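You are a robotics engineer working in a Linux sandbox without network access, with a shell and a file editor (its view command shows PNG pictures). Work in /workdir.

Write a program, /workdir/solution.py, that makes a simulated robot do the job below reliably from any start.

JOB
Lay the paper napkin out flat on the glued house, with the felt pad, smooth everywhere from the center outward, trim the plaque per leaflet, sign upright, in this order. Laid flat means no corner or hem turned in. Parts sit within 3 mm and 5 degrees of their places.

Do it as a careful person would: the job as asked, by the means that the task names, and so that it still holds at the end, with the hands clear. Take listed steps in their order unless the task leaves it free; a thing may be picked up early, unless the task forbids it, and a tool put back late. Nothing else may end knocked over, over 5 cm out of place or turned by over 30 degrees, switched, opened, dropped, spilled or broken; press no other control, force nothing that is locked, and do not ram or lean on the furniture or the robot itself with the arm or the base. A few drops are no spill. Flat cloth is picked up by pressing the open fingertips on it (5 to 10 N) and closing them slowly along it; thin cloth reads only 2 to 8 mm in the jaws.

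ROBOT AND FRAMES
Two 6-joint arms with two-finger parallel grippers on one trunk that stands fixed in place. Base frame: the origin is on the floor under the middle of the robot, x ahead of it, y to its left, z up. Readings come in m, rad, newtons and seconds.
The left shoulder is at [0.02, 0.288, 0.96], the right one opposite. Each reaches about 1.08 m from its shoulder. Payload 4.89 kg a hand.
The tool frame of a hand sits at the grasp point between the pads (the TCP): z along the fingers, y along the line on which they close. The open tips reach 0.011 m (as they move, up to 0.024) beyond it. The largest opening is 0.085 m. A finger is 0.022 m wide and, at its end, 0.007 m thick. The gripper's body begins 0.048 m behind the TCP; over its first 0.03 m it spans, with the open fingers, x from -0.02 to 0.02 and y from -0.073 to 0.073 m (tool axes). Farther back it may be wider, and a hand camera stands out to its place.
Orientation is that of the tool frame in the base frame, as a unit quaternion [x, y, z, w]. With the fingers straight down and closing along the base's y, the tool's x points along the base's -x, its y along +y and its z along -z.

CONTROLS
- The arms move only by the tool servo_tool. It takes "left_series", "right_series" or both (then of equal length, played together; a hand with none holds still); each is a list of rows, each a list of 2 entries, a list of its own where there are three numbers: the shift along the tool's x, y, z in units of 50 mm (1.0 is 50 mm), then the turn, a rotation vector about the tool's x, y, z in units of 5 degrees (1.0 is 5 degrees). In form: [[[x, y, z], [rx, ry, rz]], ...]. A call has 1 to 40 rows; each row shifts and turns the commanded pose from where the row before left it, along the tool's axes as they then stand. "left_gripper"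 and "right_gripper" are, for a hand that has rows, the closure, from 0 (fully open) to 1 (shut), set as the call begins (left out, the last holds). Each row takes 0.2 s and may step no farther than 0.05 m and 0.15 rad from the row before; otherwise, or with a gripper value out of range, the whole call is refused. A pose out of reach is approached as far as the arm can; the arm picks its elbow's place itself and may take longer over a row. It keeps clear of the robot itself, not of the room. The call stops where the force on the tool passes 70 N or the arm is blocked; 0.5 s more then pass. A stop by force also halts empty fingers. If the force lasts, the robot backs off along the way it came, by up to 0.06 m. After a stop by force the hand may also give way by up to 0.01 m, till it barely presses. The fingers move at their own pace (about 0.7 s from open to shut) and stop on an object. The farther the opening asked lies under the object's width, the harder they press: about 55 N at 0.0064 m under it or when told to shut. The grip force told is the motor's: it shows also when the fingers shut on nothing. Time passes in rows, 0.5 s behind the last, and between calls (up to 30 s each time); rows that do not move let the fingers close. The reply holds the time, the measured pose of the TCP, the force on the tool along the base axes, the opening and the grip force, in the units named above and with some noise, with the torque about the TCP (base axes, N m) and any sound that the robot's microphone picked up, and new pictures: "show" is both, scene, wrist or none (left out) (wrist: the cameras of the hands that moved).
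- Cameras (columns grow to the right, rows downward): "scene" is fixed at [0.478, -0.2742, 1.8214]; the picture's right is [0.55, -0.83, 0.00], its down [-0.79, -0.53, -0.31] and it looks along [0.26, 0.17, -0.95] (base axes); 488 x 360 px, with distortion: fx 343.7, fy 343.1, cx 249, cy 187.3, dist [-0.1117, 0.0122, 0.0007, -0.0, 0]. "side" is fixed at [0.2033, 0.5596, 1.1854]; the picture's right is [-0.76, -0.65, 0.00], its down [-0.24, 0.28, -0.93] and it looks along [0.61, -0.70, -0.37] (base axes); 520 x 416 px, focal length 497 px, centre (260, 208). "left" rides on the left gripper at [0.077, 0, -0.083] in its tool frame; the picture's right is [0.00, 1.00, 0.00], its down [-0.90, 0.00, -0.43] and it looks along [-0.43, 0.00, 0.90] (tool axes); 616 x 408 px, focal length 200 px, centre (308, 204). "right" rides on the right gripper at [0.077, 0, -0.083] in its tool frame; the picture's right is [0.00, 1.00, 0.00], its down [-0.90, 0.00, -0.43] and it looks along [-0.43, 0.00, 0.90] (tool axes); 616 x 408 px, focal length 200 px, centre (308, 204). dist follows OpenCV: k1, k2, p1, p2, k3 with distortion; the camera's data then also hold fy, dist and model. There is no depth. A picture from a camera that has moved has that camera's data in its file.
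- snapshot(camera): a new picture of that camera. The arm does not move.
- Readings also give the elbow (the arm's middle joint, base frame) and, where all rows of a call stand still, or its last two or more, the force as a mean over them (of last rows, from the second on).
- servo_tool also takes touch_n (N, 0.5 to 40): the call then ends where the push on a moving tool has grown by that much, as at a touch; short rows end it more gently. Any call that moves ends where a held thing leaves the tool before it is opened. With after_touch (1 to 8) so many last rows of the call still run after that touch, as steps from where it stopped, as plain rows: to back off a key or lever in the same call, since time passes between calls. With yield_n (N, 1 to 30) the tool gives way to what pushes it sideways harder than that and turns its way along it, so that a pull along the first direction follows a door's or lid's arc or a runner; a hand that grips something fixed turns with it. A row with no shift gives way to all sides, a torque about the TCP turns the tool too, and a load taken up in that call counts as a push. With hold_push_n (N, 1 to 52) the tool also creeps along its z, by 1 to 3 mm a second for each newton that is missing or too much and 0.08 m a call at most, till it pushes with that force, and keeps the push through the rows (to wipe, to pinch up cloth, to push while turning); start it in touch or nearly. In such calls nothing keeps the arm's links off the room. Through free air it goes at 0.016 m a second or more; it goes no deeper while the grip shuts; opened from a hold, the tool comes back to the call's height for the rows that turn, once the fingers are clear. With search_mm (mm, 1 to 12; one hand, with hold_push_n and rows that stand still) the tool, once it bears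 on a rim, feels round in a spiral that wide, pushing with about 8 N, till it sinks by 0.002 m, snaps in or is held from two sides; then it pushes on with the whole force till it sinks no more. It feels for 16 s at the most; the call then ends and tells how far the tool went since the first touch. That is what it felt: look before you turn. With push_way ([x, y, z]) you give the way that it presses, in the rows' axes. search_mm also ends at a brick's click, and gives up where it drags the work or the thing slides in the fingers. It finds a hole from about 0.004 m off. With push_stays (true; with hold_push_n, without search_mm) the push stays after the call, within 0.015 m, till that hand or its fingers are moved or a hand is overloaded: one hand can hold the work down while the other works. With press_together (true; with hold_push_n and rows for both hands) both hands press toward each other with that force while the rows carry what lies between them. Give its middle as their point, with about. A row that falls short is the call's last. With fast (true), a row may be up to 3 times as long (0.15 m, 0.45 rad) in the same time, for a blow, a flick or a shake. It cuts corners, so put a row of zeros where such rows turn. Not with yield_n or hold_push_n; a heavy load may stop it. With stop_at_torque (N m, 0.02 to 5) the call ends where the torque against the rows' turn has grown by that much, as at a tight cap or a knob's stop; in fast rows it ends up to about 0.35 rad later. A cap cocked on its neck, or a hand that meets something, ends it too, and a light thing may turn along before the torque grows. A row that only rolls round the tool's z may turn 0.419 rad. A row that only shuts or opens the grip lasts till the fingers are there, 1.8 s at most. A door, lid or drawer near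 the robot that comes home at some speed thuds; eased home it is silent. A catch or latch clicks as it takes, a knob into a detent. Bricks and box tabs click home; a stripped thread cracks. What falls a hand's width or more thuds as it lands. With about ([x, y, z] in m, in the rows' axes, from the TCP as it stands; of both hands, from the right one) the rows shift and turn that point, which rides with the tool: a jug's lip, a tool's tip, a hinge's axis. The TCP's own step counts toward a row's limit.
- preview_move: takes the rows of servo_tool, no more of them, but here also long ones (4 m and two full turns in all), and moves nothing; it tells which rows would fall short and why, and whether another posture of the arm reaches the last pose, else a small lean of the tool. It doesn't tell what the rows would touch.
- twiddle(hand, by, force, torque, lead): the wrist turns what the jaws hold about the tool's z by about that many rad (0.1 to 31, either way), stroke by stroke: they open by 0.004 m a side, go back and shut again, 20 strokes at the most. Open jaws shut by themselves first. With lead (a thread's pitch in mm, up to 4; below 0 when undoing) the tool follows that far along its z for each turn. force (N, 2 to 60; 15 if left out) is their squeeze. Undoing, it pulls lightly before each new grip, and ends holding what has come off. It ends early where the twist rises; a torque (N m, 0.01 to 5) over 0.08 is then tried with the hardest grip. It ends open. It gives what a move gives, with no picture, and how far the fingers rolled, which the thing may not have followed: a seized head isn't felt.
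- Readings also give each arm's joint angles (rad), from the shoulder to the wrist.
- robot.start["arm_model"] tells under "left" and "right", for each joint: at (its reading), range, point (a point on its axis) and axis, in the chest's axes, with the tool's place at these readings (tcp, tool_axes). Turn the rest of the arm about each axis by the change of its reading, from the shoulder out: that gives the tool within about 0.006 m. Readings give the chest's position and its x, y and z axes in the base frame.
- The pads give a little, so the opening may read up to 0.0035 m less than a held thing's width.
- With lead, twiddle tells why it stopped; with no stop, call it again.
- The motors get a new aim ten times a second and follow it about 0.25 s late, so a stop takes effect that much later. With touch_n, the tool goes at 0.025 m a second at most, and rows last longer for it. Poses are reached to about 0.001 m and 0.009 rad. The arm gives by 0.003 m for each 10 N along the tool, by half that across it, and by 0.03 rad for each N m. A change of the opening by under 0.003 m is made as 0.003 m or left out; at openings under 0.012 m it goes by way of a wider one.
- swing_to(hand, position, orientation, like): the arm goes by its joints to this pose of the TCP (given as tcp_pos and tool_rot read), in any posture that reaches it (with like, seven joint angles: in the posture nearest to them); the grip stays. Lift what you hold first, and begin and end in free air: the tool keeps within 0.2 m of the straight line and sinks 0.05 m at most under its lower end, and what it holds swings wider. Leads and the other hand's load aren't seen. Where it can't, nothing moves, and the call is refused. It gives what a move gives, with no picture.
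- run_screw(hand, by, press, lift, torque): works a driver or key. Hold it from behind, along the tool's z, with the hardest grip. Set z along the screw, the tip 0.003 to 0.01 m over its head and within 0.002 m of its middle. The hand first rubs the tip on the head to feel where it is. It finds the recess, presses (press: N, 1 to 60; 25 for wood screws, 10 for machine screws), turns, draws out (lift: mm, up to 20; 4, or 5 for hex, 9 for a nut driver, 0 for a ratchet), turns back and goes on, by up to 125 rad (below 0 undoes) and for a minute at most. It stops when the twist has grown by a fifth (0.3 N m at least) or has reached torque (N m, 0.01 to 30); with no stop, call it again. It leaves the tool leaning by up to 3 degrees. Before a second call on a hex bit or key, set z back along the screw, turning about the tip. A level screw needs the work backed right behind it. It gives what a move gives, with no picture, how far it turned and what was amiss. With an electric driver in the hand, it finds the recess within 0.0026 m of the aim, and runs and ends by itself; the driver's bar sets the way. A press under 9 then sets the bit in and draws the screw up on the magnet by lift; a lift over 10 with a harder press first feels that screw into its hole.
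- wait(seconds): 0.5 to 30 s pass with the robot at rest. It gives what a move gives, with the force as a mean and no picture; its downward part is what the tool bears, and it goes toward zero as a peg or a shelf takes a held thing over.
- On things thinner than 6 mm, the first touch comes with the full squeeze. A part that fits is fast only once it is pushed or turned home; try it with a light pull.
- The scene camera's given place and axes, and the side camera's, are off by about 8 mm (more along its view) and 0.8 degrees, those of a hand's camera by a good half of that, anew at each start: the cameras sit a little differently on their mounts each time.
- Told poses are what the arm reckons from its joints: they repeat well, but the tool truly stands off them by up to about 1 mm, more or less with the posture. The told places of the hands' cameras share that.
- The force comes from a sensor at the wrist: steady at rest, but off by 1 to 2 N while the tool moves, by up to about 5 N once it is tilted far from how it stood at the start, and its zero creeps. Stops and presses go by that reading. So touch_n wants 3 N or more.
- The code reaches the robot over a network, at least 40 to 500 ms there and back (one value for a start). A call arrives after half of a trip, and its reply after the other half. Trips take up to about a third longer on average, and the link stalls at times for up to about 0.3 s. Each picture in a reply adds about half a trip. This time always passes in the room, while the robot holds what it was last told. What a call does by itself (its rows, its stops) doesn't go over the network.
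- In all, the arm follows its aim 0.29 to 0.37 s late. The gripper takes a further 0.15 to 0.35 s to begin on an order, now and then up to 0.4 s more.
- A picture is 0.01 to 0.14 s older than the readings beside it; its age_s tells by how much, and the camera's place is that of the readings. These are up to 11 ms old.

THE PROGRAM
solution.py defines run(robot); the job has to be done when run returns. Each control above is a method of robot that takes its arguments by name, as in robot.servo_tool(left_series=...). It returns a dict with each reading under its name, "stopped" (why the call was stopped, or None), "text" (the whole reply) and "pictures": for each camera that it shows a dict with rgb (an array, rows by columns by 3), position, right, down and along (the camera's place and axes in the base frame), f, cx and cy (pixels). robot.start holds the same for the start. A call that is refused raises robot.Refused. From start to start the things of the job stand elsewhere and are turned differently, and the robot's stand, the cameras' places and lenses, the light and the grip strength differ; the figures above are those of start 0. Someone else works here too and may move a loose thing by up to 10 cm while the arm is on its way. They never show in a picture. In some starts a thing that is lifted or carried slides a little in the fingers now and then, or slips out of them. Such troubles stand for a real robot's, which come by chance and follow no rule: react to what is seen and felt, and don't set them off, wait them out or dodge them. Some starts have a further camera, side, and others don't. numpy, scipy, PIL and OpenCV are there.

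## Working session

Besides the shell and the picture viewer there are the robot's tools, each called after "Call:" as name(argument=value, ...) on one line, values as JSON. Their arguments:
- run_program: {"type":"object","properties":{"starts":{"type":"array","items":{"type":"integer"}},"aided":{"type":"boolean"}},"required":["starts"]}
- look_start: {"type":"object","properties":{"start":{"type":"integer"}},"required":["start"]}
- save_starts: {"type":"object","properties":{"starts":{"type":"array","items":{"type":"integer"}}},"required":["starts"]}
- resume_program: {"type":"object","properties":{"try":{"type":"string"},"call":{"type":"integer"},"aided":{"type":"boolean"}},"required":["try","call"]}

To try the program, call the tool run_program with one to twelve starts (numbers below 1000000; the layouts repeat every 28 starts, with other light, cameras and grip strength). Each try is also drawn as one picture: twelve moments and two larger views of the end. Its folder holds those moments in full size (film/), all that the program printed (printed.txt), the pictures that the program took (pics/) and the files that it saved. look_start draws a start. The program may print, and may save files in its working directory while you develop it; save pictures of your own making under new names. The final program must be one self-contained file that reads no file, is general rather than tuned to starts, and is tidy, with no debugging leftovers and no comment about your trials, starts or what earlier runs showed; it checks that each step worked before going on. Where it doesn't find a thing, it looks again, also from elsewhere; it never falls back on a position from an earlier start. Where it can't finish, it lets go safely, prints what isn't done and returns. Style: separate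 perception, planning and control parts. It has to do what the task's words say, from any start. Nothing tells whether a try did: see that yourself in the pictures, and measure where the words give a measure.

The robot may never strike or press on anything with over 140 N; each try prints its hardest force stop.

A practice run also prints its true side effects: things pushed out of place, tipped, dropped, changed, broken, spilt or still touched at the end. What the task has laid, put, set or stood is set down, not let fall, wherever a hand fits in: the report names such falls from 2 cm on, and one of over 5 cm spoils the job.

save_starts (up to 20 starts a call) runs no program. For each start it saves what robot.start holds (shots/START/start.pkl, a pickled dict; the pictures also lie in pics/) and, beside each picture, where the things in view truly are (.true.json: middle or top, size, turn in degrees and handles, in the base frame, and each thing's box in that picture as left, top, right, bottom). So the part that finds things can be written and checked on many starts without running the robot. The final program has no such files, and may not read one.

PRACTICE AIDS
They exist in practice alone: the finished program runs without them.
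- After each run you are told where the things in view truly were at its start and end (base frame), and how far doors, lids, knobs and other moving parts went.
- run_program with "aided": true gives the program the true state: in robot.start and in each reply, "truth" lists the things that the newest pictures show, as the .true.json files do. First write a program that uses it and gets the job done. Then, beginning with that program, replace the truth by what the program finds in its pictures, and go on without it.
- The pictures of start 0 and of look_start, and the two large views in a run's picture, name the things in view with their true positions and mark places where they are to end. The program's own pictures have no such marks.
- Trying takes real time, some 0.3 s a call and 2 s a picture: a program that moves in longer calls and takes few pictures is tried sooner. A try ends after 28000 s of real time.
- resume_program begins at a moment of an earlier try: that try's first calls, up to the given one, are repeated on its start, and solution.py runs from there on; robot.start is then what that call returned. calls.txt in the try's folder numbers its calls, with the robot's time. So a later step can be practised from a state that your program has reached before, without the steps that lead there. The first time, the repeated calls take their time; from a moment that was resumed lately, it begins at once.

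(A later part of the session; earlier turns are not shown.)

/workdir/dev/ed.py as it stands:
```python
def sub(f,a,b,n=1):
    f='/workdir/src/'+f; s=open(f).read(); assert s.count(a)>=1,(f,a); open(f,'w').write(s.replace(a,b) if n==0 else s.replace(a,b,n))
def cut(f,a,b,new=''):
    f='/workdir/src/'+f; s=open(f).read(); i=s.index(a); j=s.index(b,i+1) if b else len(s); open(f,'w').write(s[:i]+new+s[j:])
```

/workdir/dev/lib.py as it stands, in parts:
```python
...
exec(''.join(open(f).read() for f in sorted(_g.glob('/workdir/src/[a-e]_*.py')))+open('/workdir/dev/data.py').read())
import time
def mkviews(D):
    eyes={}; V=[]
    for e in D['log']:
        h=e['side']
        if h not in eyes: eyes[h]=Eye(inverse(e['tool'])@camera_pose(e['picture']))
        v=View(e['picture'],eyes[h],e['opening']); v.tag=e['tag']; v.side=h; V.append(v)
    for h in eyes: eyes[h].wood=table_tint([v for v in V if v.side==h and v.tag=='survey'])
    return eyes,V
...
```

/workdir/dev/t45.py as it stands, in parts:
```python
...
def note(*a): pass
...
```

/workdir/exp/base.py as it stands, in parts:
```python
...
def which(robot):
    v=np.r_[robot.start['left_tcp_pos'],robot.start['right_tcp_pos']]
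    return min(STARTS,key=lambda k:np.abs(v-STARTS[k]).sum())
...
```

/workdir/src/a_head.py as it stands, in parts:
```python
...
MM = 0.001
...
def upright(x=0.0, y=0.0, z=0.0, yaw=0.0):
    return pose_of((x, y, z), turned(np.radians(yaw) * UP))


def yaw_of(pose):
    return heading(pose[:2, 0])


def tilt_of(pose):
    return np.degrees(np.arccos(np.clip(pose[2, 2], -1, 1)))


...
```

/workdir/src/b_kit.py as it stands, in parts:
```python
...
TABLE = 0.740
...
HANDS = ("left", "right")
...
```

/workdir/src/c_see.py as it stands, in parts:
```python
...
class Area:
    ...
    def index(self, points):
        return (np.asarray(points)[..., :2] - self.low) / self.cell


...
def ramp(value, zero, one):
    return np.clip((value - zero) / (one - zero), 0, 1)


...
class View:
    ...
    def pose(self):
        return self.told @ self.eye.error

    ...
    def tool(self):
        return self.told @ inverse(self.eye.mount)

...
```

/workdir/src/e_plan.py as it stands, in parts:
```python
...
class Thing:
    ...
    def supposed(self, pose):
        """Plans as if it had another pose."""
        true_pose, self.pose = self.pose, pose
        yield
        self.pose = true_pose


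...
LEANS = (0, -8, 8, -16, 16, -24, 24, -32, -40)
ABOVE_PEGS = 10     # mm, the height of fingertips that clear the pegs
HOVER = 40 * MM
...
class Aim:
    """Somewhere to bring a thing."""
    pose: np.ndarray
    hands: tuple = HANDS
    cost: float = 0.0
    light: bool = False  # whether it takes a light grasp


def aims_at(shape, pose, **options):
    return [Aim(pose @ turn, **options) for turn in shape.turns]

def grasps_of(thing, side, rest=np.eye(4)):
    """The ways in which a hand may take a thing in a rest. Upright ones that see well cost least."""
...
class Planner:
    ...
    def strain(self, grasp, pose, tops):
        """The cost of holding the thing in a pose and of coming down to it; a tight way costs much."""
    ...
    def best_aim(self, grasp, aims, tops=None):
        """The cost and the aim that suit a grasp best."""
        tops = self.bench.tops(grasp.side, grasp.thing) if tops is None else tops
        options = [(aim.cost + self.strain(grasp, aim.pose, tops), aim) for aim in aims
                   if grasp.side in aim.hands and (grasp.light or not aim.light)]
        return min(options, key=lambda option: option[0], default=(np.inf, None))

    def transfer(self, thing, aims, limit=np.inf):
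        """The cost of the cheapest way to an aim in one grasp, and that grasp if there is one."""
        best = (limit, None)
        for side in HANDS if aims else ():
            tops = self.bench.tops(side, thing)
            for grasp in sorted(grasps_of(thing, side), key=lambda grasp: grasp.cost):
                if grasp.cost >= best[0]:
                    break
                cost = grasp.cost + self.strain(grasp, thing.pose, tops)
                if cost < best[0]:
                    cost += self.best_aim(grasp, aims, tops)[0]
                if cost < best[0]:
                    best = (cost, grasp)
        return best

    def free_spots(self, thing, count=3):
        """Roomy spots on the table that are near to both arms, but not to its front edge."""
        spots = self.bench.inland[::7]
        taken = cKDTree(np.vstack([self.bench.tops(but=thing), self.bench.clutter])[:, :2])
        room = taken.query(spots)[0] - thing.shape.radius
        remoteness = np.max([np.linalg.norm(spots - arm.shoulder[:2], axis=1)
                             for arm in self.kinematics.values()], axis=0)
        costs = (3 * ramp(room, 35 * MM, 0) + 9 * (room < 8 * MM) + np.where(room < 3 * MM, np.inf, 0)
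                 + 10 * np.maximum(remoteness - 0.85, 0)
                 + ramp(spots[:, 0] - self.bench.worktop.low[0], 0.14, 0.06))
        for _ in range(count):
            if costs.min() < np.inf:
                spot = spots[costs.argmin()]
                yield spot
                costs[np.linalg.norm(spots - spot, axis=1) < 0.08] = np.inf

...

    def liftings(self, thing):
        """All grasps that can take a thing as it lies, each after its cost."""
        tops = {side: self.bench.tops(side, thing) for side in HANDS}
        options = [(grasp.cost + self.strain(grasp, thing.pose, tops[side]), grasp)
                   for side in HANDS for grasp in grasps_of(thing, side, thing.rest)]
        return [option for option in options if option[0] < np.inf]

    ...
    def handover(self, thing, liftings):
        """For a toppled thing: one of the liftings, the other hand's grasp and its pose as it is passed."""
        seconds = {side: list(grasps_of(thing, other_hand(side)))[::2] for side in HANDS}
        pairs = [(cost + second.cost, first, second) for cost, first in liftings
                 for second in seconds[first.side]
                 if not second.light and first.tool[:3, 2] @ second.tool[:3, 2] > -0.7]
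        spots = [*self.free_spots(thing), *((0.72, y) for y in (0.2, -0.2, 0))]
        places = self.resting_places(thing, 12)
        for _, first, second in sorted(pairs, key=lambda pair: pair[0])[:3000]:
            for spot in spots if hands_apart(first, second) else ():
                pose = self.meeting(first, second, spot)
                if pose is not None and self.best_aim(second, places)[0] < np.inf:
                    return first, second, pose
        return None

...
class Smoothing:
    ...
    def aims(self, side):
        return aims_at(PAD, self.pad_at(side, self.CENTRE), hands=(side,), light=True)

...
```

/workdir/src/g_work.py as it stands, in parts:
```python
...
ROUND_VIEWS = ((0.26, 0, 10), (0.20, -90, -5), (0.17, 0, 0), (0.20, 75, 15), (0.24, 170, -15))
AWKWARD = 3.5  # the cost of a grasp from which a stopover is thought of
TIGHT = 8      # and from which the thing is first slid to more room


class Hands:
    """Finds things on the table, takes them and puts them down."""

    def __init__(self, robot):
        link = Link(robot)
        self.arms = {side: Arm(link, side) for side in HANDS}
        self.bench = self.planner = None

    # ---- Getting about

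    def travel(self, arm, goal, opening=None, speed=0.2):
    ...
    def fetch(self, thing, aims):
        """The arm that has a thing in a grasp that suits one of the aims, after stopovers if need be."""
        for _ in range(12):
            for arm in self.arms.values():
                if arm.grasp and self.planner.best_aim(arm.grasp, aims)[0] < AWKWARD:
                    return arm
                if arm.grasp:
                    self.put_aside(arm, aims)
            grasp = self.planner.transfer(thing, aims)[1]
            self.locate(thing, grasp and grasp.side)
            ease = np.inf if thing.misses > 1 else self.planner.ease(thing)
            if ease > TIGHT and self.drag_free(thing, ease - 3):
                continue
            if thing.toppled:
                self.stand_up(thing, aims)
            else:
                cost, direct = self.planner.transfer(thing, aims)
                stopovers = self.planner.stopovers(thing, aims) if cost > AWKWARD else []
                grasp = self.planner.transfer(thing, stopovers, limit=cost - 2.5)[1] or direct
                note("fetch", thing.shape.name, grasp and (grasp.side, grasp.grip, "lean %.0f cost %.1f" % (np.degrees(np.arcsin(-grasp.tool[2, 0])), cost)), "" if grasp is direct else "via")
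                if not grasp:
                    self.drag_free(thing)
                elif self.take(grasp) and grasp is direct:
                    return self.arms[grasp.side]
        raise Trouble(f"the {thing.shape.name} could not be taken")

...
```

```bash
cd /workdir; cat src/f_arm.py src/i_trim.py src/j_run.py dev/t45.py dev/t25.py
```

```text
# ======================================================================================
# Control
# ======================================================================================

ROW_TIME = 0.2
STILL = [[0, 0, 0], [0, 0, 0]]


class Link:
    """The robot and its newest readings."""

    def __init__(self, robot):
        self.robot = robot
        self.readings = dict(robot.start)

    def servo(self, **arguments):
        try:
            reply = self.robot.servo_tool(**arguments)
        except self.robot.Refused as refusal:
            raise Trouble(f"a move was refused: {refusal}") from refusal
        self.readings.update(reply)
        return reply["stopped"] or ""


class Arm:
    """Moves one hand and takes pictures with its camera."""

    def __init__(self, link, side):
        start = link.robot.start
        self.link, self.side = link, side
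        self.kinematics = Kinematics(start["arm_model"][side], np.array(start["chest position"]))
        self.eye = Eye(inverse(self.pose) @ camera_pose(start["pictures"][side]))
        self.grasp = None

    def reading(self, name):
        return self.link.readings[f"{self.side}_{name}"]

    @property
    def pose(self):
        rotation = Rotation.from_quat(self.reading("tool_rot")).as_matrix()
        return pose_of(self.reading("tcp_pos"), rotation)

    @property
    def opening(self):
        return self.reading("width")

    @property
    def squeeze(self):
        return self.reading("finger_force")

    @property
    def holds(self):
        """Whether the fingers still press on something as wide as what they took."""
        width = self.grasp.width
        if self.grasp.light:
            return self.squeeze > 0.8 or self.opening > width - 0.25 * MM
        return max(width - 6 * MM, 0.8 * MM) < self.opening < width + 6 * MM

    @property
    def holds_lightly(self):
        return self.opening < self.grasp.width + 0.8 * MM and self.squeeze < 9

    @property
    def load(self):
        """What is in the hand, as a list of (shape, pose)."""
        return [(self.grasp.thing.shape, self.pose @ inverse(self.grasp.tool))] if self.grasp else []

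    def look(self):
        picture = self.link.robot.snapshot(camera=self.side)["pictures"][self.side]
        return View(picture, self.eye, self.opening)

    def rows_to(self, goal, speed, turn=0.14):
        """Rows that lead straight to a pose; none turns by more than so many radians."""
        start = self.pose
        for count in itertools.count(int(distance(start, goal) / speed / ROW_TIME) + 1):
            poses = [self.kinematics.between(start, goal, k / count) for k in range(1, count + 1)]
            steps = [inverse(a) @ b for a, b in zip([start, *poses], poses)]
            if max(np.linalg.norm(turn_of(step)) for step in steps) < min(turn, 0.06 + 0.6 * speed):
                return [[list(step[:3, 3] / 0.05), list(np.degrees(turn_of(step)) / 5)] for step in steps]

    def play(self, rows, opening=None, **options):
        """Runs the rows and tells whether they ended at a touch."""
        if opening is not None:
            options[self.side + "_gripper"] = float(np.clip(1 - opening / FULL_OPENING, 0, 1))
        for first in range(0, len(rows), 40):
            stopped = self.link.servo(**{self.side + "_series": rows[first:first + 40]}, **options)
            if self.grasp and not self.holds:
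                raise Slipped(f"the {self.grasp.thing.shape.name} slipped from the {self.side} hand")
            if "left the tool" in stopped:
                return False
            if stopped and not {"touch_n", "search_mm"} & set(options):
                raise Trouble(f"the {self.side} arm was stopped: {stopped}")
            if stopped:
                return True
        return False

    def move(self, goal, speed=0.2, opening=None, within=3 * MM):
        """Goes straight to a pose, and corrects what is left of the way if that is too much."""
        for attempt in range(3):
            there = distance(self.pose, goal) < within and angle_between(self.pose, goal) < 500 * within
            if there and (attempt or opening is None):
                return
            self.play(self.rows_to(goal, speed) + [STILL], opening)
        if distance(self.pose, goal) > 10 * MM:
            raise Trouble(f"the {self.side} arm doesn't get where it is sent")

    def rise(self, height, speed=0.08):
        self.move(raised(self.pose, height), speed)

    def set_opening(self, opening):
        """Opens or shuts the fingers; they are told again if they were halted on their way."""
        for _ in range(4):
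            self.play([STILL] * 5, opening)
            if not self.link.readings["stopped"]:
                break

    def close_gently(self, width):
        """Shuts the fingers on a thing of that width with about 2 N; tells whether that worked.

        Fingertips that catch on a wider foot are brought a little higher.
        """
        asked = width - 0.8 * MM
        for _ in range(6):
            self.set_opening(asked)
            note("gentle", "%.2f" % (asked / MM), self.opening, self.squeeze)
            caught = self.opening > width + 0.3 * MM
            if not caught and 1.0 < self.squeeze < 3.2:
                return True
            asked += 0 if caught else 0.08 * MM * np.sign(self.squeeze - 2.0)
            self.set_opening(asked + 6 * MM)
            if caught:
                self.play(self.rows_to(raised(self.pose, 1 * MM), 0.01))
        return False

    def feel_to(self, goal, force, speed=0.01):
        """Goes slowly toward a pose and tells whether something was touched on the way."""
        return self.play(self.rows_to(goal, speed), touch_n=force)

    def press(self, force, seconds, **options):
        """Presses straight down."""
        self.press_along(force, [STILL] * round(seconds / ROW_TIME), **options)

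    def press_along(self, force, rows, **options):
        self.play(rows, hold_push_n=force, push_way=list(-self.pose[2, :3]), **options)




class Trimmer:
    """Pushes the trimmings onto their pegs."""

    def __init__(self, hands):
        self.hands, self.bench, self.planner = hands, hands.bench, hands.planner

    def aims(self, place, side="left"):
        return aims_at(place.shape, self.bench.plaque[side] @ place.pose)

    def fill(self, place):
        """Fills a place, and any earlier one that its part has left."""
        for _ in range(6):
            place_now = next(other for other in PLACES if other not in self.bench.fitted)
            thing = min(self.bench.things(place_now.shape), key=lambda thing: (
                not thing.upset, self.planner.transfer(thing, self.aims(place_now))[0]))
            side = self.hands.persist(self.push_on, thing, place_now)
            if side:
                self.bench.loose.remove(thing)
                self.bench.fitted.append(place_now)
                self.review(side)
            if len(self.bench.fitted) > PLACES.index(place):
                return
        raise Trouble(f"the {place_now.shape.name} doesn't go into its place")

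    def review(self, side):
        """Looks whether all fitted parts sit; one that doesn't in two near views is loose again."""
        doubts = dict.fromkeys(reversed(self.bench.fitted), 0)
        while doubts:
            place = next(iter(doubts))
            height = (0.22, 0.18)[doubts[place]]
            plaque, view = self.hands.follow_plaque(side, height, 0.6 * place.pose[:2, 3])
            doubts[place] += 1
            doubts = {other: count for other, count in doubts.items()
                      if not sits(other, plaque, view, self.bench.fitted)}
            if doubts.get(place) == 2:
                note("ASTRAY", place.shape.name)
                del doubts[place]
                self.bench.fitted.remove(place)
                self.bench.loose.append(Thing(place.shape, plaque @ place.pose, upset=True))

    def push_on(self, thing, place):
        """Gives the side of the hand that got the part home, or None if it has to be taken anew."""
        arm = self.hands.fetch(thing, self.aims(place))
        for _ in range(2):
            cost, aim = self.planner.best_aim(arm.grasp, self.aims(place, arm.side))
            if cost == np.inf:
                break
            if self.insert(arm, place, aim.pose):
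                thing.pose, thing.upset = self.bench.plaque[arm.side] @ place.pose, True
                self.hands.let_go(arm, arm.grasp)
                return arm.side if self.press_home(arm, place) else None
            arm.rise(HOVER, 0.04)
            self.hands.check_hold(arm, self.hands.follow_plaque(arm.side)[1])
        self.hands.put_aside(arm, self.aims(place))
        return None

    def hand_at(self, arm, pose, planned):
        """The pose of the hand when the part in it has a pose on the plaque, turned about as planned."""
        aims = aims_at(arm.grasp.thing.shape, self.bench.plaque[arm.side] @ pose)
        return nearest_turned([aim.pose for aim in aims], planned) @ arm.grasp.tool

    def insert(self, arm, place, planned):
        """Lowers the part in hand onto its pegs and presses it home; tells whether it went."""
        way_in = partial(self.hand_at, arm, self.planner.way_in(place), planned)
        self.hands.hover(arm, way_in)
        seat, beside = self.hand_at(arm, place.pose, planned), way_in()
        arm.move(raised(beside, HOVER - 4 * MM), 0.03, within=1 * MM)
        if arm.feel_to(raised(beside, 17 * MM), 4, 0.012):
            note("bump", feel(arm, seat))
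            return False
        arm.move(raised(seat, 16 * MM), 0.02, within=0.5 * MM)
        arm.feel_to(seat, 4)
        note("touch", feel(arm, seat))
        for search, slack in (({}, 3 * MM), ({"search_mm": 4}, 5.5 * MM)):
            arm.press(12, 1.6, **search)
            note("press", search, feel(arm, seat))
            if arm.pose[2, 3] < seat[2, 3] + slack:
                arm.press(3, 1.0)
                return True
        return False

    def press_home(self, arm, place):
        """Presses on a part with the shut fingers; tells whether its top is then as low as it should be."""
        pose = self.planner.pressing(arm.side, place, arm.pose)
        self.hands.travel(arm, raised(pose, 13 * MM), 0.0, 0.1)
        if arm.feel_to(raised(pose, -4 * MM), 4, 0.012):
            arm.press(10, 1.0)
        excess = arm.pose[2, 3] - pose[2, 3]
        note("home", feel(arm, pose))
        arm.rise(HOVER)
        return abs(excess) < 2.5 * MM


def run(robot):
    """Does the steps of the job in their order, and tells which are left if one of them fails."""
    hands = Hands(robot)
    left = ["laying the napkin", "smoothing it", *(f"fitting the {place.shape.name}" for place in PLACES)]
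    try:
        hands.survey()
        paperer, trimmer = Paperer(hands), Trimmer(hands)
        steps = [paperer.lay, paperer.smooth, *(partial(trimmer.fill, place) for place in PLACES)]
        for step in steps:
            step()
            left.pop(0)
    except Trouble as trouble:
        print(f"Stopped: {trouble}. Not done: {', '.join(left)}.")
        note("TROUBLE", trouble)
    else:
        print("The napkin is laid and smoothed, and the plaque is trimmed.")
    hands.withdraw()
exec(open('dev/t7.py').read().split("if __name__")[0])
def note(*a): pass
import json,os
def picviews(run):
    F=sorted(glob.glob('/workdir/runs/%s/pics/*.png'%run))[4:]; S=pickle.load(open('/workdir/shots/0/start.pkl','rb')); eyes={}
    for h in HANDS:
        P=pose_of(S[h+'_tcp_pos'],Rotation.from_quat(S[h+'_tool_rot']).as_matrix()); eyes[h]=Eye(inverse(P)@camera_pose(S['pictures'][h]))
    def get(i,opening=.085):
        f=F[i-4]; j=json.load(open(f[:-4]+'.json')); h=f.split('_')[-1][:-4]; j=dict(j,rgb=cv2.imread(f)[...,::-1])
        v=View(j,eyes[h],opening); v.side=h; return v
    return eyes,get
def picbench(run):
    eyes,get=picviews(run); V=[get(i) for i in range(4,20)]; V6=V[:6]; I=np.eye(4); P={}
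    for h in HANDS: eyes[h].wood=table_tint([v for v in V6 if v.side==h])
    f=sightings(HOUSE,V6,WORKSPACE,count=2)[0]
    for h in HANDS:
        own=[v for v in V[6:] if v.side==h]
        g=fit_pose([(HOUSE,I)],f.pose,own,searches=(16,8,4,2),calibrate=True)
        P[h]=fit_pose([(HOUSE,I),(BOARD,I)],g.pose,own+[v for v in V6 if v.side==h],searches=(4,2,2),calibrate=True).pose
    top=find_worktop(V6,P['left']); F=find_things(V6,top,P['left'])
    B=Bench(P,[Thing(*x) for x in F],top,*survey_clutter(V6,[(BOARD,P['left']),(HOUSE,P['left']),*F],top,P['left']))
    return B,Planner(B,K),get
if __name__=='__main__':
    B,pl,get=picbench('090_start211'); print(get(32).tool[:3,3],B.worktop)
    B.loose.remove(B.things(NAPKIN)[0]); B.move_plaque('left',upright(.826,-.021,TABLE,-89)); pad=B.things(PAD)[0]; sm=Smoothing(B,K)
    print([s for s in pl.free_spots(pad,12)])
    print([(a.pose[:2,3],round(yaw_of(a.pose)),round(a.cost,1)) for a in pl.stopovers(pad,sm.aims('right'))][:8])
    g=[g for g in grasps_of(pad,'right') if g.light]; print([pl.best_aim(x,sm.aims('right'))[0] for x in g])
exec(open("dev/t23.py").read().rsplit("if __name__",1)[0])
import multiprocessing as mp
def one(k):
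    rng=np.random.default_rng(k); out=[]
    B,T=real_bench(k); pl=Planner(B,K)
    for _ in range(3):
        s=pl.plaque_shift()
        if s is None: break
        B.move_plaque('left',shifted(B.plaque['left'],s))
    for p in PLACES:
        aims=aims_at(p.shape,B.plaque['left']@p.pose)
        (c,g),th=min(((pl.transfer(th,aims),th) for th in B.things(p.shape)),key=lambda o:o[0][0]); s=''
        if c>3.5:
            c2,g2=pl.transfer(th,pl.stopovers(th,aims),limit=c-2.5)
            if g2:
                a=pl.best_aim(g2,pl.stopovers(th,aims))[1]; th.pose=a.pose; c,g=pl.transfer(th,aims); s='v'
        if not g: out.append('NONE'+p.shape.name)
        else:
            a=pl.best_aim(g,aims)[1]; h=raised(a.pose@g.tool,HOVER); pr=pl.pressing(g.side,p,h)
            out.append('%s%s%s%+d%s/%.0f%s'%(p.shape.name[:2],s,g.side[0].upper(),round(np.degrees(np.arcsin(-g.tool[2,0]))),'' if p.shape not in(TREE,STAR) else '(%d)'%g.grip.y,c,'' if angle_between(pr,h)<1 else '^%d'%angle_between(pr,h)))
        B.loose.remove(th); B.fitted.append(p)
    return '%d '%k+' '.join(out)
def two(a):
    sh,ri=PLACES[a[0]].shape,a[1]; out=''
    for k in range(0,28,3):
        rng=np.random.default_rng(k); B,pl,th,place,z=scatter(k,rng,sh); th.pose=upright(*th.pose[:2,3],z,rng.uniform(-180,180))@sh.rests[ri]
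        L=pl.liftings(th); h=pl.handover(th,L); out+='+' if h else '-' if L else 'x'
    return sh.name,ri,out
with mp.Pool(2) as P:
    print('\n'.join(P.map(one,range(28))))
    print(P.map(two,[(0,-1),(1,-1),(3,1),(3,-1),(5,-1),(6,-1),(7,-1),(7,1)]))
```

```bash
cd /workdir; cat dev/ed.py; grep -n "def ramp" -A4 src/a_head.py; grep -n "class Print" -A95 src/c_see.py; grep -n "inland" src/c_see.py; time python3 dev/t45.py
```

```text
def sub(f,a,b,n=1):
    f='/workdir/src/'+f; s=open(f).read(); assert s.count(a)>=1,(f,a); open(f,'w').write(s.replace(a,b) if n==0 else s.replace(a,b,n))
def cut(f,a,b,new=''):
    f='/workdir/src/'+f; s=open(f).read(); i=s.index(a); j=s.index(b,i+1) if b else len(s); open(f,'w').write(s[:i]+new+s[j:])
496:class Print:
497-    """The napkin's pattern as it showed on the table, by which it is found again on the house."""
498-    AREA = Area((-54 * MM, -84 * MM), (54 * MM, 84 * MM), 1 * MM)
499-    SEARCH = Area((-76 * MM, -106 * MM), (76 * MM, 106 * MM), 1 * MM)
500-
501-    def __init__(self, view, pose):
502-        self.pattern = self.tones(view, pose, self.AREA)
503-        self.depth = -outline_distance(GABLE, self.AREA.spots).reshape(self.pattern.shape)
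504-
505-    @staticmethod
506-    def tones(view, pose, area):
507-        face = sample(view.rgb[..., 1], view.pixels_of(area, pose @ upright(z=NAPKIN.height)))
508-        return cv2.GaussianBlur(np.log(face + 30), (0, 0), 1.5)
509-
510-    @staticmethod
511-    def evened(tones):
512-        """The tones with the same contrast everywhere, for the print pales where it lies in the glue."""
513-        detail = tones - cv2.GaussianBlur(tones, (0, 0), 4)
514-        return detail / np.sqrt(cv2.GaussianBlur(detail ** 2, (0, 0), 4) + 0.03 ** 2)
515-
516-    def match(self, view, guess, mask):
517-        seen, known = self.evened(self.tones(view, guess, self.SEARCH)), self.evened(self.pattern)
518-        scores = cv2.matchTemplate(seen, known, cv2.TM_CCOEFF_NORMED, mask=np.float32(mask))
519-        scores = cv2.resize(np.nan_to_num(scores, posinf=0), None, fx=3, fy=3, interpolation=cv2.INTER_CUBIC)
520-        row, column = np.array(np.unravel_index(scores.argmax(), scores.shape)) - len(scores) // 2
521-        return Fit(guess @ upright(column * MM / 3, row * MM / 3), float(scores.max()), 0)
522-
523-    def find(self, view, guess, below=np.inf):
524-        """Where the napkin lies near a pose, judged by what shows of it below some y.
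525-
526-        The support tells how well its pattern shows.
527-        """
528-        shown = sample(view.clear(15), view.pixels_of(self.AREA, guess)) > 0
529-        mask = shown & (self.depth > 2 * MM) & (self.AREA.points[..., 1] < below)
530-        if mask.mean() < 0.15:
531-            return Fit(guess, 0.0, 0)
532-        for yaws in (np.arange(-24, 25, 3), np.arange(-2, 2.1, 0.25)):
533-            fit = best_fit(self.match(view, guess @ upright(yaw=yaw), mask) for yaw in yaws)
534-            guess = fit.pose
535-        return fit
536-
537-    def compare(self, view, pose):
538-        """How well the napkin agrees with its pattern, and how much its worst patch differs.
539-
540-        Each is about 1 at most: for full agreement, and for a fold.
541-        """
542-        inside = self.depth > 5 * MM
543-        seen, known = ((tones - tones[inside].mean()) / tones[inside].std()
544-                       for tones in (self.tones(view, pose, self.AREA), self.pattern))
545-        span = np.ones((9, 9), np.uint8)
546-        beyond = np.maximum(seen - cv2.dilate(known, span), cv2.erode(known, span) - seen)
547-        flaw = ndimage.uniform_filter(np.maximum(beyond, 0) * inside, 9).max() / np.ptp(known[inside])
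548-        return (seen * known)[inside].mean(), flaw
549-
550-
551-def bare_table(views, known, z):
552-    """For each cell of the room at a height, how many views show wood through it and how many show it."""
553-    bare = shown = 0
554-    for view in views:
555-        clear, pixels = view.clear(6, known), view.pixels_of(ROOM, upright(z=z))
556-        wood = cv2.erode(view.likeness("table"), np.ones((3, 3), np.uint8)) * clear
557-        bare, shown = bare + (sample(wood, pixels) > 0.5), shown + (sample(clear, pixels) > 0)
558-    return bare, shown
559-
560-
561-def find_worktop(views, plaque):
562-    """The part of the workspace that lies within the table's front edge and its right end."""
563-    def first_rise(within, axis):
564-        share = (bare * within).sum(axis) / np.maximum((shown * within).sum(axis), 40)
565-        return np.argmax(ndimage.minimum_filter1d(share, 3) > 0.6 * np.percentile(share, 85)) - 1
566-    bare, shown = bare_table(views, [(BOARD, plaque), (HOUSE, plaque)], TABLE)
567-    x, y = np.moveaxis(ROOM.points, 2, 0)
568-    front = x[0, first_rise(abs(y) < 0.45, axis=0)]
569-    return replace(WORKSPACE, low=(front, y[first_rise((x > front) & (x < 1.0), axis=1), 0]))
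570-
571-
572-def survey_clutter(views, known, worktop, plaque):
573-    """Points on top of whatever stands about, and points of bare table among the known things.
574-
575-    What hides the table from most views stands on it: if slim it is taken to be tall, if broad to
576-    be low, and behind the plaque it is the leaflet, which leans back. A cabinet adjoins the table's
577-    near right corner.
578-    """
579-    bare, shown = np.swapaxes([bare_table(views, known, TABLE + z * MM) for z in (0, 10, 20)], 0, 1)
580-    (x, y), (front, end) = np.moveaxis(ROOM.points, 2, 0), worktop.low
581-    hidden = (shown > 2 * bare) & (x > front + 0.05) & (y > end + 0.012)
582-    solid = hidden.all(0) & ndimage.binary_opening(hidden[0], np.ones((2, 2)))
583-    for shape, pose in known:
584-        solid &= ~covered(shape, pose, ROOM, 22 * MM)
585-    broad = ndimage.binary_dilation(ndimage.binary_opening(solid, np.ones((7, 7))), iterations=4)
586-    heights = ndimage.binary_dilation(solid, iterations=2) * np.where(broad, 35 * MM, 70 * MM)
587-    behind = (x > plaque[0, 3] + 0.13) & (abs(y - plaque[1, 3]) < 0.36)
588-    leaflet = np.logical_or.accumulate(ndimage.binary_opening(solid & behind, np.ones((5, 3))), 1)
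589-    heights[behind] = 1.5 * ROOM.cell * np.cumsum(leaflet, axis=1)[behind]
590-    heights[(x < front + 0.03) & (y < end - 0.01)] = 0.175
591-    standing = (heights > 0) & (heights < 0.25)
593:    inland = (x > front + 0.06) & (y > end + 0.06) & (y < leftmost + 0.09) & (heights == 0)
594:    return at_height(ROOM.points[standing], TABLE + heights[standing]), ROOM.points[inland]
[0.895  0.2891 0.8087] Area(low=(np.float64(0.6550000000000001), np.float64(-0.5749999999999997)), high=(1.1, 0.56), cell=0.002)
[array([0.79 , 0.175]), array([0.825, 0.25 ]), array([0.895, 0.18 ]), array([ 0.72 , -0.225]), array([0.895, 0.29 ]), array([1.   , 0.165]), array([ 1.02, -0.02]), array([0.965, 0.24 ]), array([ 1.005, -0.205]), array([ 1.025, -0.125]), array([ 0.855, -0.395]), array([ 0.785, -0.46 ])]
[]
[np.float64(0.012017289751519769), np.float64(0.012017289751519769), np.float64(0.012017289751519783), np.float64(0.012017289751519783)]
real	0m9.994s
user	0m9.987s
sys	0m0.192s
```

```bash
cd /workdir; cat > /tmp/e1.py <<'E'
exec(open('/workdir/dev/ed.py').read())
cut('e_plan.py','    def free_spots(','    def liftings(','''    def free_spots(self, thing, count=FEW):
        """Roomy spots on the table that are near to both arms but not to its front edge, the best first."""
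        spots = self.bench.inland[::7]
        taken = cKDTree(np.vstack([self.bench.tops(but=thing), self.bench.clutter])[:, :2])
        room = taken.query(spots)[0] - thing.shape.radius
        remoteness = np.max([np.linalg.norm(spots - arm.shoulder[:2], axis=1)
                             for arm in self.kinematics.values()], axis=0)
        costs = (3 * ramp(room, 35 * MM, 0) + 9 * (room < 8 * MM) + np.where(room < 3 * MM, np.inf, 0)
                 + 10 * np.maximum(remoteness - 0.85, 0) + 3 * ramp(remoteness, 0.86, 0.89)
                 + ramp(spots[:, 0] - self.bench.worktop.low[0], 0.14, 0.06))
        for _ in range(count):
            if costs.min() < np.inf:
                spot = spots[costs.argmin()]
                yield spot
                costs[np.linalg.norm(spots - spot, axis=1) < (0.08 if count == FEW else 0.04)] = np.inf

    def resting_places(self, thing, count=FEW, rest=np.eye(4)):
        """Aims on free parts of the table, turned in every way."""
        return [Aim(upright(*spot, TABLE, yaw) @ rest, cost=0.04 * rank)
                for rank, spot in enumerate(self.free_spots(thing, count)) for yaw in range(0, 360, 45)]

    def stopovers(self, thing, aims, places):
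        """The first of some places on the table from which the thing can be brought on to one of the aims."""
        found = []
        for place in places:
            with thing.supposed(place.pose):
                cost, grasp = self.transfer(thing, aims, limit=12.0)
            if grasp:
                found.append(replace(place, cost=place.cost + cost))
            if len(found) == 40:
                break
        return found

    def taking(self, thing, aims):
        """A grasp, if any, that leads to one of the aims or, if that is awkward, to a stopover; and which."""
        cost, direct = self.transfer(thing, aims)
        for count in (FEW, MANY) if cost > AWKWARD else ():
            stopovers = self.stopovers(thing, aims, self.resting_places(thing, count))
            grasp = self.transfer(thing, stopovers, limit=cost - 2.5)[1]
            if grasp:
                return grasp, False
            if direct:
                break
        return direct, True

    def places_aside(self, grasp, aims):
        """Places on the table for a thing in hand: stopovers if there are any, else wherever it can lie."""
        thing, tops = grasp.thing, self.bench.tops(grasp.side, grasp.thing)
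        rest = max(thing.shape.rests, key=lambda rest: rest[2, :3] @ grasp.up)
        for count in (FEW, MANY):
            places = [place for place in self.resting_places(thing, count, rest)
                      if self.strain(grasp, place.pose, tops) < 8]
            stopovers = self.stopovers(thing, aims, places) if aims and tilt_of(rest) < 45 else places
            if stopovers:
                return stopovers
        return self.resting_places(thing, MANY, rest)

''')
sub('e_plan.py','self.resting_places(thing, 12)','self.resting_places(thing, MANY)')
sub('e_plan.py','ABOVE_PEGS = 10 ','''AWKWARD = 3.5       # the cost of a grasp from which a stopover is thought of
TIGHT = 8           # and from which the thing is first slid to more room
FEW, MANY = 3, 40   # spots on the table that are tried at first, and if those don't do
ABOVE_PEGS = 10 ''')
cut('g_work.py','AWKWARD = 3.5','\n\nclass Hands','')
cut('g_work.py','                cost, direct = self.planner.transfer(thing, aims)','                if not grasp:','''                grasp, direct = self.planner.taking(thing, aims)
                note("fetch", thing.shape.name, grasp and (grasp.side, grasp.grip, "lean %.0f" % np.degrees(np.arcsin(-grasp.tool[2, 0]))), "" if direct else "via")
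''')
sub('g_work.py','and grasp is direct:','and direct:')
E
python3 /tmp/e1.py; head -12 src/g_work.py
python3 - <<'E'
s=open('/workdir/dev/t45.py').read()
s=s[:s.index("    print([s for s in pl.free_spots")]+'''    import time
    print([s for s in pl.free_spots(pad)])
    for n in (FEW,MANY):
        t=time.time(); S=pl.stopovers(pad,sm.aims('right'),pl.resting_places(pad,n)); print(time.time()-t,len(S),[(a.pose[:2,3],round(yaw_of(a.pose)),round(a.cost,1)) for a in S][:40:4])
    g=[g for g in grasps_of(pad,'left') if g.light][0]
    t=time.time(); A=pl.places_aside(g,sm.aims('right')); c,a=pl.best_aim(g,A); print(time.time()-t,c,a.pose[:2,3])
    pad.pose=upright(.895,.29,TABLE,0); t=time.time(); g,d=pl.taking(pad,sm.aims('right')); print(time.time()-t,g and (g.side,g.grip),d)
'''
open('/workdir/dev/t45.py','w').write(s)
s=open('/workdir/dev/t25.py').read()
s=s.replace("c2,g2=pl.transfer(th,pl.stopovers(th,aims),limit=c-2.5)","g2,d=pl.taking(th,aims)").replace("if g2:","if g2 and not d:").replace("pl.best_aim(g2,pl.stopovers(th,aims))","pl.best_aim(g2,pl.places_aside(g2,aims))")
open('/workdir/dev/t25.py','w').write(s)
E
head -8 dev/t7.py; python3 dev/t45.py
```

```text
SWEEP = (("left", 0.62, 0.42, 8), ("right", 0.62, -0.12, 8), ("right", 0.76, -0.30, -8),
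         ("right", 0.62, -0.48, 8), ("left", 0.76, 0.24, -8), ("left", 0.62, 0.06, 8))
ROUND_VIEWS = ((0.26, 0, 10), (0.20, -90, -5), (0.17, 0, 0), (0.20, 75, 15), (0.24, 170, -15))


class Hands:
    """Finds things on the table, takes them and puts them down."""

    def __init__(self, robot):
        link = Link(robot)
        self.arms = {side: Arm(link, side) for side in HANDS}
        self.bench = self.planner = None
exec(open('dev/lib.py').read())
sys.path.insert(0,'tools'); from truth import things
S=load(RUNS[0])['start']; K={h:Kinematics(S['arm_model'][h],np.array(S['chest position'])) for h in HANDS}
def bench_of(k):
    T=things(k); P=truth_pose(T['plaque'])
    loose=[Thing(NAMES[t['name']],truth_pose(t)) for t in T.values() if t['name'] in NAMES and t['name'] not in('plaque','paper napkin')]
    g=Area((0.61,-0.47),(1.1,0.5),0.005).points.reshape(-1,2)
    return Bench({h:P for h in HANDS},loose,WORKSPACE,np.array([[0.68,0.41,0.81]]),g),T
[0.895  0.2891 0.8087] Area(low=(np.float64(0.6550000000000001), np.float64(-0.5749999999999997)), high=(1.1, 0.56), cell=0.002)
[array([0.79 , 0.175]), array([0.825, 0.25 ]), array([0.895, 0.18 ])]
6.091485023498535 0 []
44.516645669937134 40 [(array([0.72, 0.17]), 0, np.float64(0.1)), (array([0.72, 0.17]), 180, np.float64(0.1)), (array([ 0.72 , -0.225]), 0, np.float64(0.5)), (array([ 0.72 , -0.225]), 180, np.float64(0.5)), (array([ 0.855, -0.395]), 0, np.float64(1.2)), (array([ 0.855, -0.395]), 180, np.float64(1.2)), (array([0.755, 0.15 ]), 0, np.float64(2.0)), (array([0.755, 0.15 ]), 180, np.float64(2.0)), (array([ 0.785, -0.46 ]), 0, np.float64(1.4)), (array([ 0.785, -0.46 ]), 180, np.float64(1.4))]
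41.40886569023132 0.08060425271205167 [0.72 0.17]
50.914949893951416 ('left', Grip(x=0, y=0, yaw=0, width=28, tips=12, cost=0.0)) False
```

```bash
cd /workdir; cat > /tmp/e2.py <<'E'
exec(open('/workdir/dev/ed.py').read())
sub('e_plan.py','''    light: bool = False  # whether it takes a light grasp
''','''    light: bool = False  # whether it takes a light grasp

    def admits(self, grasp):
        return grasp.side in self.hands and (grasp.light or not self.light)
''')
sub('e_plan.py','''        options = [(aim.cost + self.strain(grasp, aim.pose, tops), aim) for aim in aims
                   if grasp.side in aim.hands and (grasp.light or not aim.light)]
''','''        options = [(aim.cost + self.strain(grasp, aim.pose, tops), aim) for aim in aims if aim.admits(grasp)]
''')
sub('e_plan.py','''        for side in HANDS if aims else ():
            tops = self.bench.tops(side, thing)
            for grasp in sorted(grasps_of(thing, side), key=lambda grasp: grasp.cost):
                if grasp.cost >= best[0]:
                    break
''','''        for side in sorted({side for aim in aims for side in aim.hands}):
            tops = self.bench.tops(side, thing)
            for grasp in sorted(grasps_of(thing, side), key=lambda grasp: grasp.cost):
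                if grasp.cost >= best[0] or not any(aim.admits(grasp) for aim in aims):
                    continue
''')
E
python3 /tmp/e2.py; python3 dev/t45.py; (time python3 dev/t25.py) 2>&1 | tail -36
```

```text
[0.895  0.2891 0.8087] Area(low=(np.float64(0.6550000000000001), np.float64(-0.5749999999999997)), high=(1.1, 0.56), cell=0.002)
[array([0.79 , 0.175]), array([0.825, 0.25 ]), array([0.895, 0.18 ])]
0.1020212173461914 0 []
1.5135974884033203 40 [(array([0.72, 0.17]), 0, np.float64(0.1)), (array([0.72, 0.17]), 180, np.float64(0.1)), (array([ 0.72 , -0.225]), 0, np.float64(0.5)), (array([ 0.72 , -0.225]), 180, np.float64(0.5)), (array([ 0.855, -0.395]), 0, np.float64(1.2)), (array([ 0.855, -0.395]), 180, np.float64(1.2)), (array([0.755, 0.15 ]), 0, np.float64(2.0)), (array([0.755, 0.15 ]), 180, np.float64(2.0)), (array([ 0.785, -0.46 ]), 0, np.float64(1.4)), (array([ 0.785, -0.46 ]), 180, np.float64(1.4))]
1.2232394218444824 0.08060425271205167 [0.72 0.17]
1.783945083618164 ('left', Grip(x=0, y=0, yaw=0, width=28, tips=12, cost=0.0)) False
0 chR+0/0 roR+0/1 roR+0/0 trR+0(-37)/0 trR+0(-37)/0 snR+0/0 stR-16(3)/1 siR+0/1
1 chR+8/1 roR+0/1 roR-24/2 trR+0(-37)/0 trR+0(-37)/0 snR-24/2 stL-8(3)/0 siR+0/1
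2 chvL+0/0 roL-8/2 roR+0/0 trR-16(9)/5^2 trR-16(-41)/2 snL-8/0 stR+0(3)/0 siR+0/1
3 chR+0/0 roR+0/1 roR-8/1 trR+0(-37)/0 trR+0(-37)/0 snL-16/1 stR-16(3)/1 siR+0/1
4 chR-8/1 roR+0/1 roR-16/1 trR+0(-37)/0 trR+0(-37)/0 snR-16/1 stR-24(3)/2 siR+0/1
5 chR+0/0 roR+0/1 roL+0/0 trR+0(-37)/0 trR+0(-37)/0 snL-16/1 stR-16(3)/1 siL+0/1
6 chR+8/1 roR+0/1 roR-16/1 trR+0(-37)/0 trR+0(-37)/0 snL-16/1 stR+24(3)/3 siR+0/1
7 chR+0/0 roR+0/1 roR+0/0 trR+0(-37)/0 trR+0(-37)/0 snL-8/0 stR+0(3)/0 siR+0/1
8 chR+8/1 roR+0/1 rovL+0/0 trR+0(-37)/0 trR+0(-37)/0 snL-16/1^2 stL-8(3)/0 siL+0/1
9 chR+0/0 roR+0/1 roR+0/0 trR+0(-37)/0 trvL-16(9)/5 snL+0/0 stR-8(3)/0 siL+0/1
10 chR+8/2 roR+0/1 roR+0/0 trvL+0(-37)/0 trR+0(-37)/1 snL+0/0 stR+0(3)/0 siR-32/4
11 chR+0/0 roR+0/1 roR+0/0 trR+0(-37)/0 trR+0(-37)/0 snR-8/0 stR-16(3)/1 siR+0/1
12 chR+8/1 roR+0/1 roR-16/1 trR+0(-37)/0 trR+0(-37)/0 snL-24/2 stL+0(3)/0 siR+0/1
13 chR-8/1 roR+0/1 roL+0/0 trR+0(-37)/0 trR+0(-37)/0 snR+0/0 stR-16(3)/1 siR+0/1
14 chR+8/1 roR+0/1 roR-16/1 trR+0(-37)/0 trR-16(-41)/2^2 snvR+0/0 stR-24(3)/2 siR+0/1
15 chR+8/1 roR+0/1 roR-16/1 trR+0(-37)/0 trR+0(-37)/0 snR-16/2 stR-24(3)/2 siR+0/1
16 chR-8/1 roL+0/1 roR-16/1 trR+0(-37)/0 trR+0(-37)/0 snR-16/1 stL-16(3)/1 siL+0/1
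17 chR+0/0 roR+0/1 roR+0/0 trR+0(-37)/0 trR+0(-37)/0 snR-16/1 stR-8(3)/0 siR+0/1
18 chR+0/0 roR+0/1 roR-8/1 trR+0(-37)/0 trR+0(-37)/0 snL-16/1 stR-16(3)/1 siL+0/1
19 chR+8/1^1 roR+0/1 roR-24/2 trR+0(-37)/0 trR+0(-37)/0 snR-24/2 stL+0(3)/0 siR+0/1
20 chR+8/1^1 roR+0/1 roR-24/3^1 trR+0(-37)/0 trR+0(-37)/0 snR-24/2 stR-24(3)/2^1 siR+0/1
21 chR+0/0 roL+0/2 roL+0/0 trvL+0(-37)/0 trR+0(-37)/0 snL+0/0 stR+0(3)/0 siR-24/3
22 chR+0/0 roR+0/1 roR+8/1 trR+0(-37)/0 trR+0(-37)/0 snL-16/1 stR-16(3)/1 siR+0/1
23 chR+8/1 roR+0/1 roR-8/1 trR+0(-37)/0 trR+0(-37)/0 snL-24/2 stR+16(3)/2^1 siR+0/1
24 chR+0/0 roR+0/1 roL+0/0 trR+0(-37)/0 trR+0(-37)/0 snL-24/2 stR-16(3)/1 siR+0/1
25 chR+8/1 roR+0/1 roL+8/1 trR+0(-37)/0 trR+0(-37)/0 snR-8/1 stR-24(3)/2 siR+0/1
26 chR+8/1 roR+0/1 roL+8/1 trR+0(-37)/0 trR+0(-37)/0 snR+16/2 stR-24(3)/2 siR+0/1
27 chR+8/1 roR+0/1 roR+16/2 trR+0(-37)/0 trR+0(-37)/0 snL-24/2 stL+0(3)/0 siR+0/1
[('chimney', -1, '++++++++++'), ('roof slat', -1, '++++++++++'), ('tree', 1, '++++++++++'), ('tree', -1, '++++++++++'), ('snowflake disc', -1, '++++++++++'), ('star', -1, '++++++++++'), ('sign', -1, '++++++++++'), ('sign', 1, '++++++++++')]

real	2m7.364s
user	3m56.388s
sys	0m0.647s
```

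```bash
cd /workdir; cat dev/x_5.py dev/x_6.py dev/model.py | cut -c1-260; sed -n 80,100p runs/090_start207/calls.txt | cut -c1-200; cat dev/debug.py | cut -c1-220; ls runs/090_start207/pics | sed -n 20,36p
```

```text
def mkarm(robot,link,side):
    S=pickle.load(open('/workdir/shots/0/start.pkl','rb')) if 0 else None
    a=Arm.__new__(Arm); a.link,a.side,a.grasp=link,side,None
    a.kinematics=Kinematics(MODEL[side],np.array([0,0,.9601])); return a
def run(robot):
    link=Link(robot); arm=mkarm(robot,link,'left'); c=raised(arm.pose,-.02); P=upright(yaw=-89)
    ends=along_outline(Smoothing.RIM,50*MM)-Smoothing.CENTRE
    spots=sorted([0*ends[0],*0.5*ends,*0.92*ends],key=np.linalg.norm)
    def look(tag,pic=False):
        if pic:
            for cam in ('side','right'):
                try: cv2.imwrite('%s_%s.png'%(tag,cam),robot.snapshot(camera=cam)['pictures'][cam]['rgb'][...,::-1])
                except Exception as e: pass
        print(tag,peek(1),feel(arm,c),'%.4f %.1f'%(arm.opening,arm.squeeze))
    look('s',True)
    for k,s in enumerate(spots[:7]):
        pose=shifted(c,P[:3,:2]@s)
        if k: arm.move(raised(pose,.02),.1); look('%d_over'%k)
        arm.move(raised(pose,.003),.05); arm.press(PAT,1.4)
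        arm.rise(.02); look('%d_up'%k,k<4)
def run(robot):
    for cam in ('side','left'): cv2.imwrite('m_%s.png'%cam,robot.snapshot(camera=cam)['pictures'][cam]['rgb'][...,::-1])
    print(peek(1),robot.start['left_tcp_pos'],robot.start['left_ft_force'],robot.start['left_width'],robot.start['left_finger_force'])
MODEL={"left": {"at": [0.29409, 0.14504, 0.0, 1.5975, 1.74393, 1.5701, 0.29496], "range": [[-2.96706, 2.96706], [-1.65806, 1.95477], [0.0, 0.0], [0.03491, 2.86234], [-1.15192, 4.76475], [-2.96706, 2.96706], [-3.05433, 3.05433]], "point": [[0.06, 0.42, 0.0], [0
80 147.2 s servo_tool
81 147.2 s snapshot
82 151.5 s servo_tool
83 151.6 s snapshot
84 152.8 s servo_tool
85 154.1 s servo_tool
86 156.2 s servo_tool
87 157.4 s servo_tool
88 158.6 s servo_tool
89 159.8 s servo_tool
90 161.1 s servo_tool
91 163.2 s servo_tool
92 164.5 s servo_tool
93 166.0 s servo_tool
94 167.3 s servo_tool
95 169.4 s servo_tool
96 170.7 s servo_tool
97 172.2 s servo_tool
98 173.5 s servo_tool
99 175.6 s servo_tool
100 176.9 s servo_tool
import pickle
np.set_printoptions(precision=1,suppress=True,linewidth=200)
SPY=[0]; TRUTH={}; LOG=[]; CLOCK=[0]; NOTES=open('notes.txt','w')
NAMES={'chimney':CHIMNEY,'roof slat':SLAT,'flat tree':TREE,'star':STAR,'snowflake disc':DISC,'noel sign':SIGN,'felt pad':PAD,'plaque':HOUSE,'paper napkin':NAPKIN}
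def note(*a): print('%4.0f p%d'%(CLOCK[0],len(LOG)),*a,file=NOTES,flush=True)
def brief(d): return '(%.1f %.1f %.1f | %.1f %.1f %.1f)'%(*d[:3,3]*1e3,*np.degrees(turn_of(d)))
def truth_pose(t):
    sh=NAMES[t['name']]
    if sh is NAPKIN:
        C=np.array(t['own_corners']); d=C[1]+C[2]-C[0]-C[3]; yaw=np.degrees(np.arctan2(d[1],d[0]))
        return upright(*C[:,:2].mean(0),C[:,2].min(),yaw)@upright(0,0.030)
    off=(sh.outline.max(0)+sh.outline.min(0))/2 if sh is not HOUSE else np.zeros(2)
    return upright(*t['centre'][:2],t['foot_top_z'][0],t['yaw'])@upright(*-off)
def truth_error(shape,pose):
    T=[t for t in TRUTH.get('now',[]) if NAMES.get(t['name']) is shape]
    if not T: return ''
    t=min(T,key=lambda t:distance(truth_pose(t),pose)); d=inverse(truth_pose(t))@pose; per=360/shape.symmetry
    return '[%.1f %.1f %.1f yaw%.1f tilt%s]'%(*(pose-truth_pose(t))[:3,3]*1e3,(yaw_of(d)+per/2)%per-per/2,t.get('tilt'))
def truth_place(shape,place):
    return truth_error(shape,truth_pose(TRUTH['plaque'])@place) if 'plaque' in TRUTH else ''
def napkin_truth():
    T=[t for t in TRUTH.get('now',[]) if t['name']=='paper napkin']
    if not T or 'plaque' not in TRUTH: return ''
    t=T[0]; P=truth_pose(TRUTH['plaque']); Q=transform(inverse(P),t['own_corners'])*1e3; d=inverse(P)@truth_pose(t)
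    return 'nap d%s rot%.0f L%s z%s top%.0f open%s'%(d[:2,3]*1e3,yaw_of(d),np.round(np.linalg.norm(Q-np.roll(Q,-1,0),axis=1)-108).astype(int),np.round(Q[:,2]-38).astype(int),t['top_z']*1e3-778,t['lies_open'])
def feel(arm,seat):
    r=arm.link.readings; snd=[l for l in r['text'].split('\n') if 'sound' in l or 'click' in l or 'heard' in l]
    return '%s rot%.1f F%s %s'%((arm.pose-seat)[:3,3]*1e3,angle_between(arm.pose,seat),np.array(arm.reading('ft_force')),snd or '')
class Spy:
    def __init__(s,r): SPY[0]=s; s.r=r; s.start=r.start; s.Refused=r.Refused; s.see(r.start)
    def see(s,r):
        if r.get('truth'):
            TRUTH['now']=r['truth']
            for t in r['truth']:
                if t['name']=='plaque': TRUTH['plaque']=t
        CLOCK[0]=r.get('clock',CLOCK[0]); return r
    def snapshot(s,**k): return s.see(s.r.snapshot(**k))
    def servo_tool(s,**k):
        r=s.see(s.r.servo_tool(**k))
        if r['stopped'] and 'as much as' not in r['stopped']: note('STOP',r['stopped'])
        if 'thud' in r['text']: note('THUD')
        return r
_look=Arm.look
def look(self):
    v=_look(self); LOG.append(dict(side=self.side,rgb=cv2.imencode('.png',v.rgb.astype(np.uint8))[1],told=v.told,f=v.focal,c=v.centre,opening=v.opening,truth=(TRUTH.get('now') or [])+[TRUTH['plaque']]*('plaque' in TRUTH)
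        held=self.grasp and (self.grasp.thing.shape.name,self.grasp.tool.copy()))); return v
Arm.look=look
_run=run
def run(robot):
    try: _run(Spy(robot))
    finally: pickle.dump(LOG,open('log.pkl','wb'))
def peek(do):
    if not do: return ''
    for cam in ('scene','left','right'):
        SPY[0].snapshot(camera=cam); s=napkin_truth()
        if s: return s
    return ''
014_left.png
016_left.json
016_left.png
019_left.json
019_left.png
021_left.json
021_left.png
024_left.json
024_left.png
026_left.json
026_left.png
030_right.json
030_right.png
033_right.json
033_right.png
035_right.json
035_right.png
```

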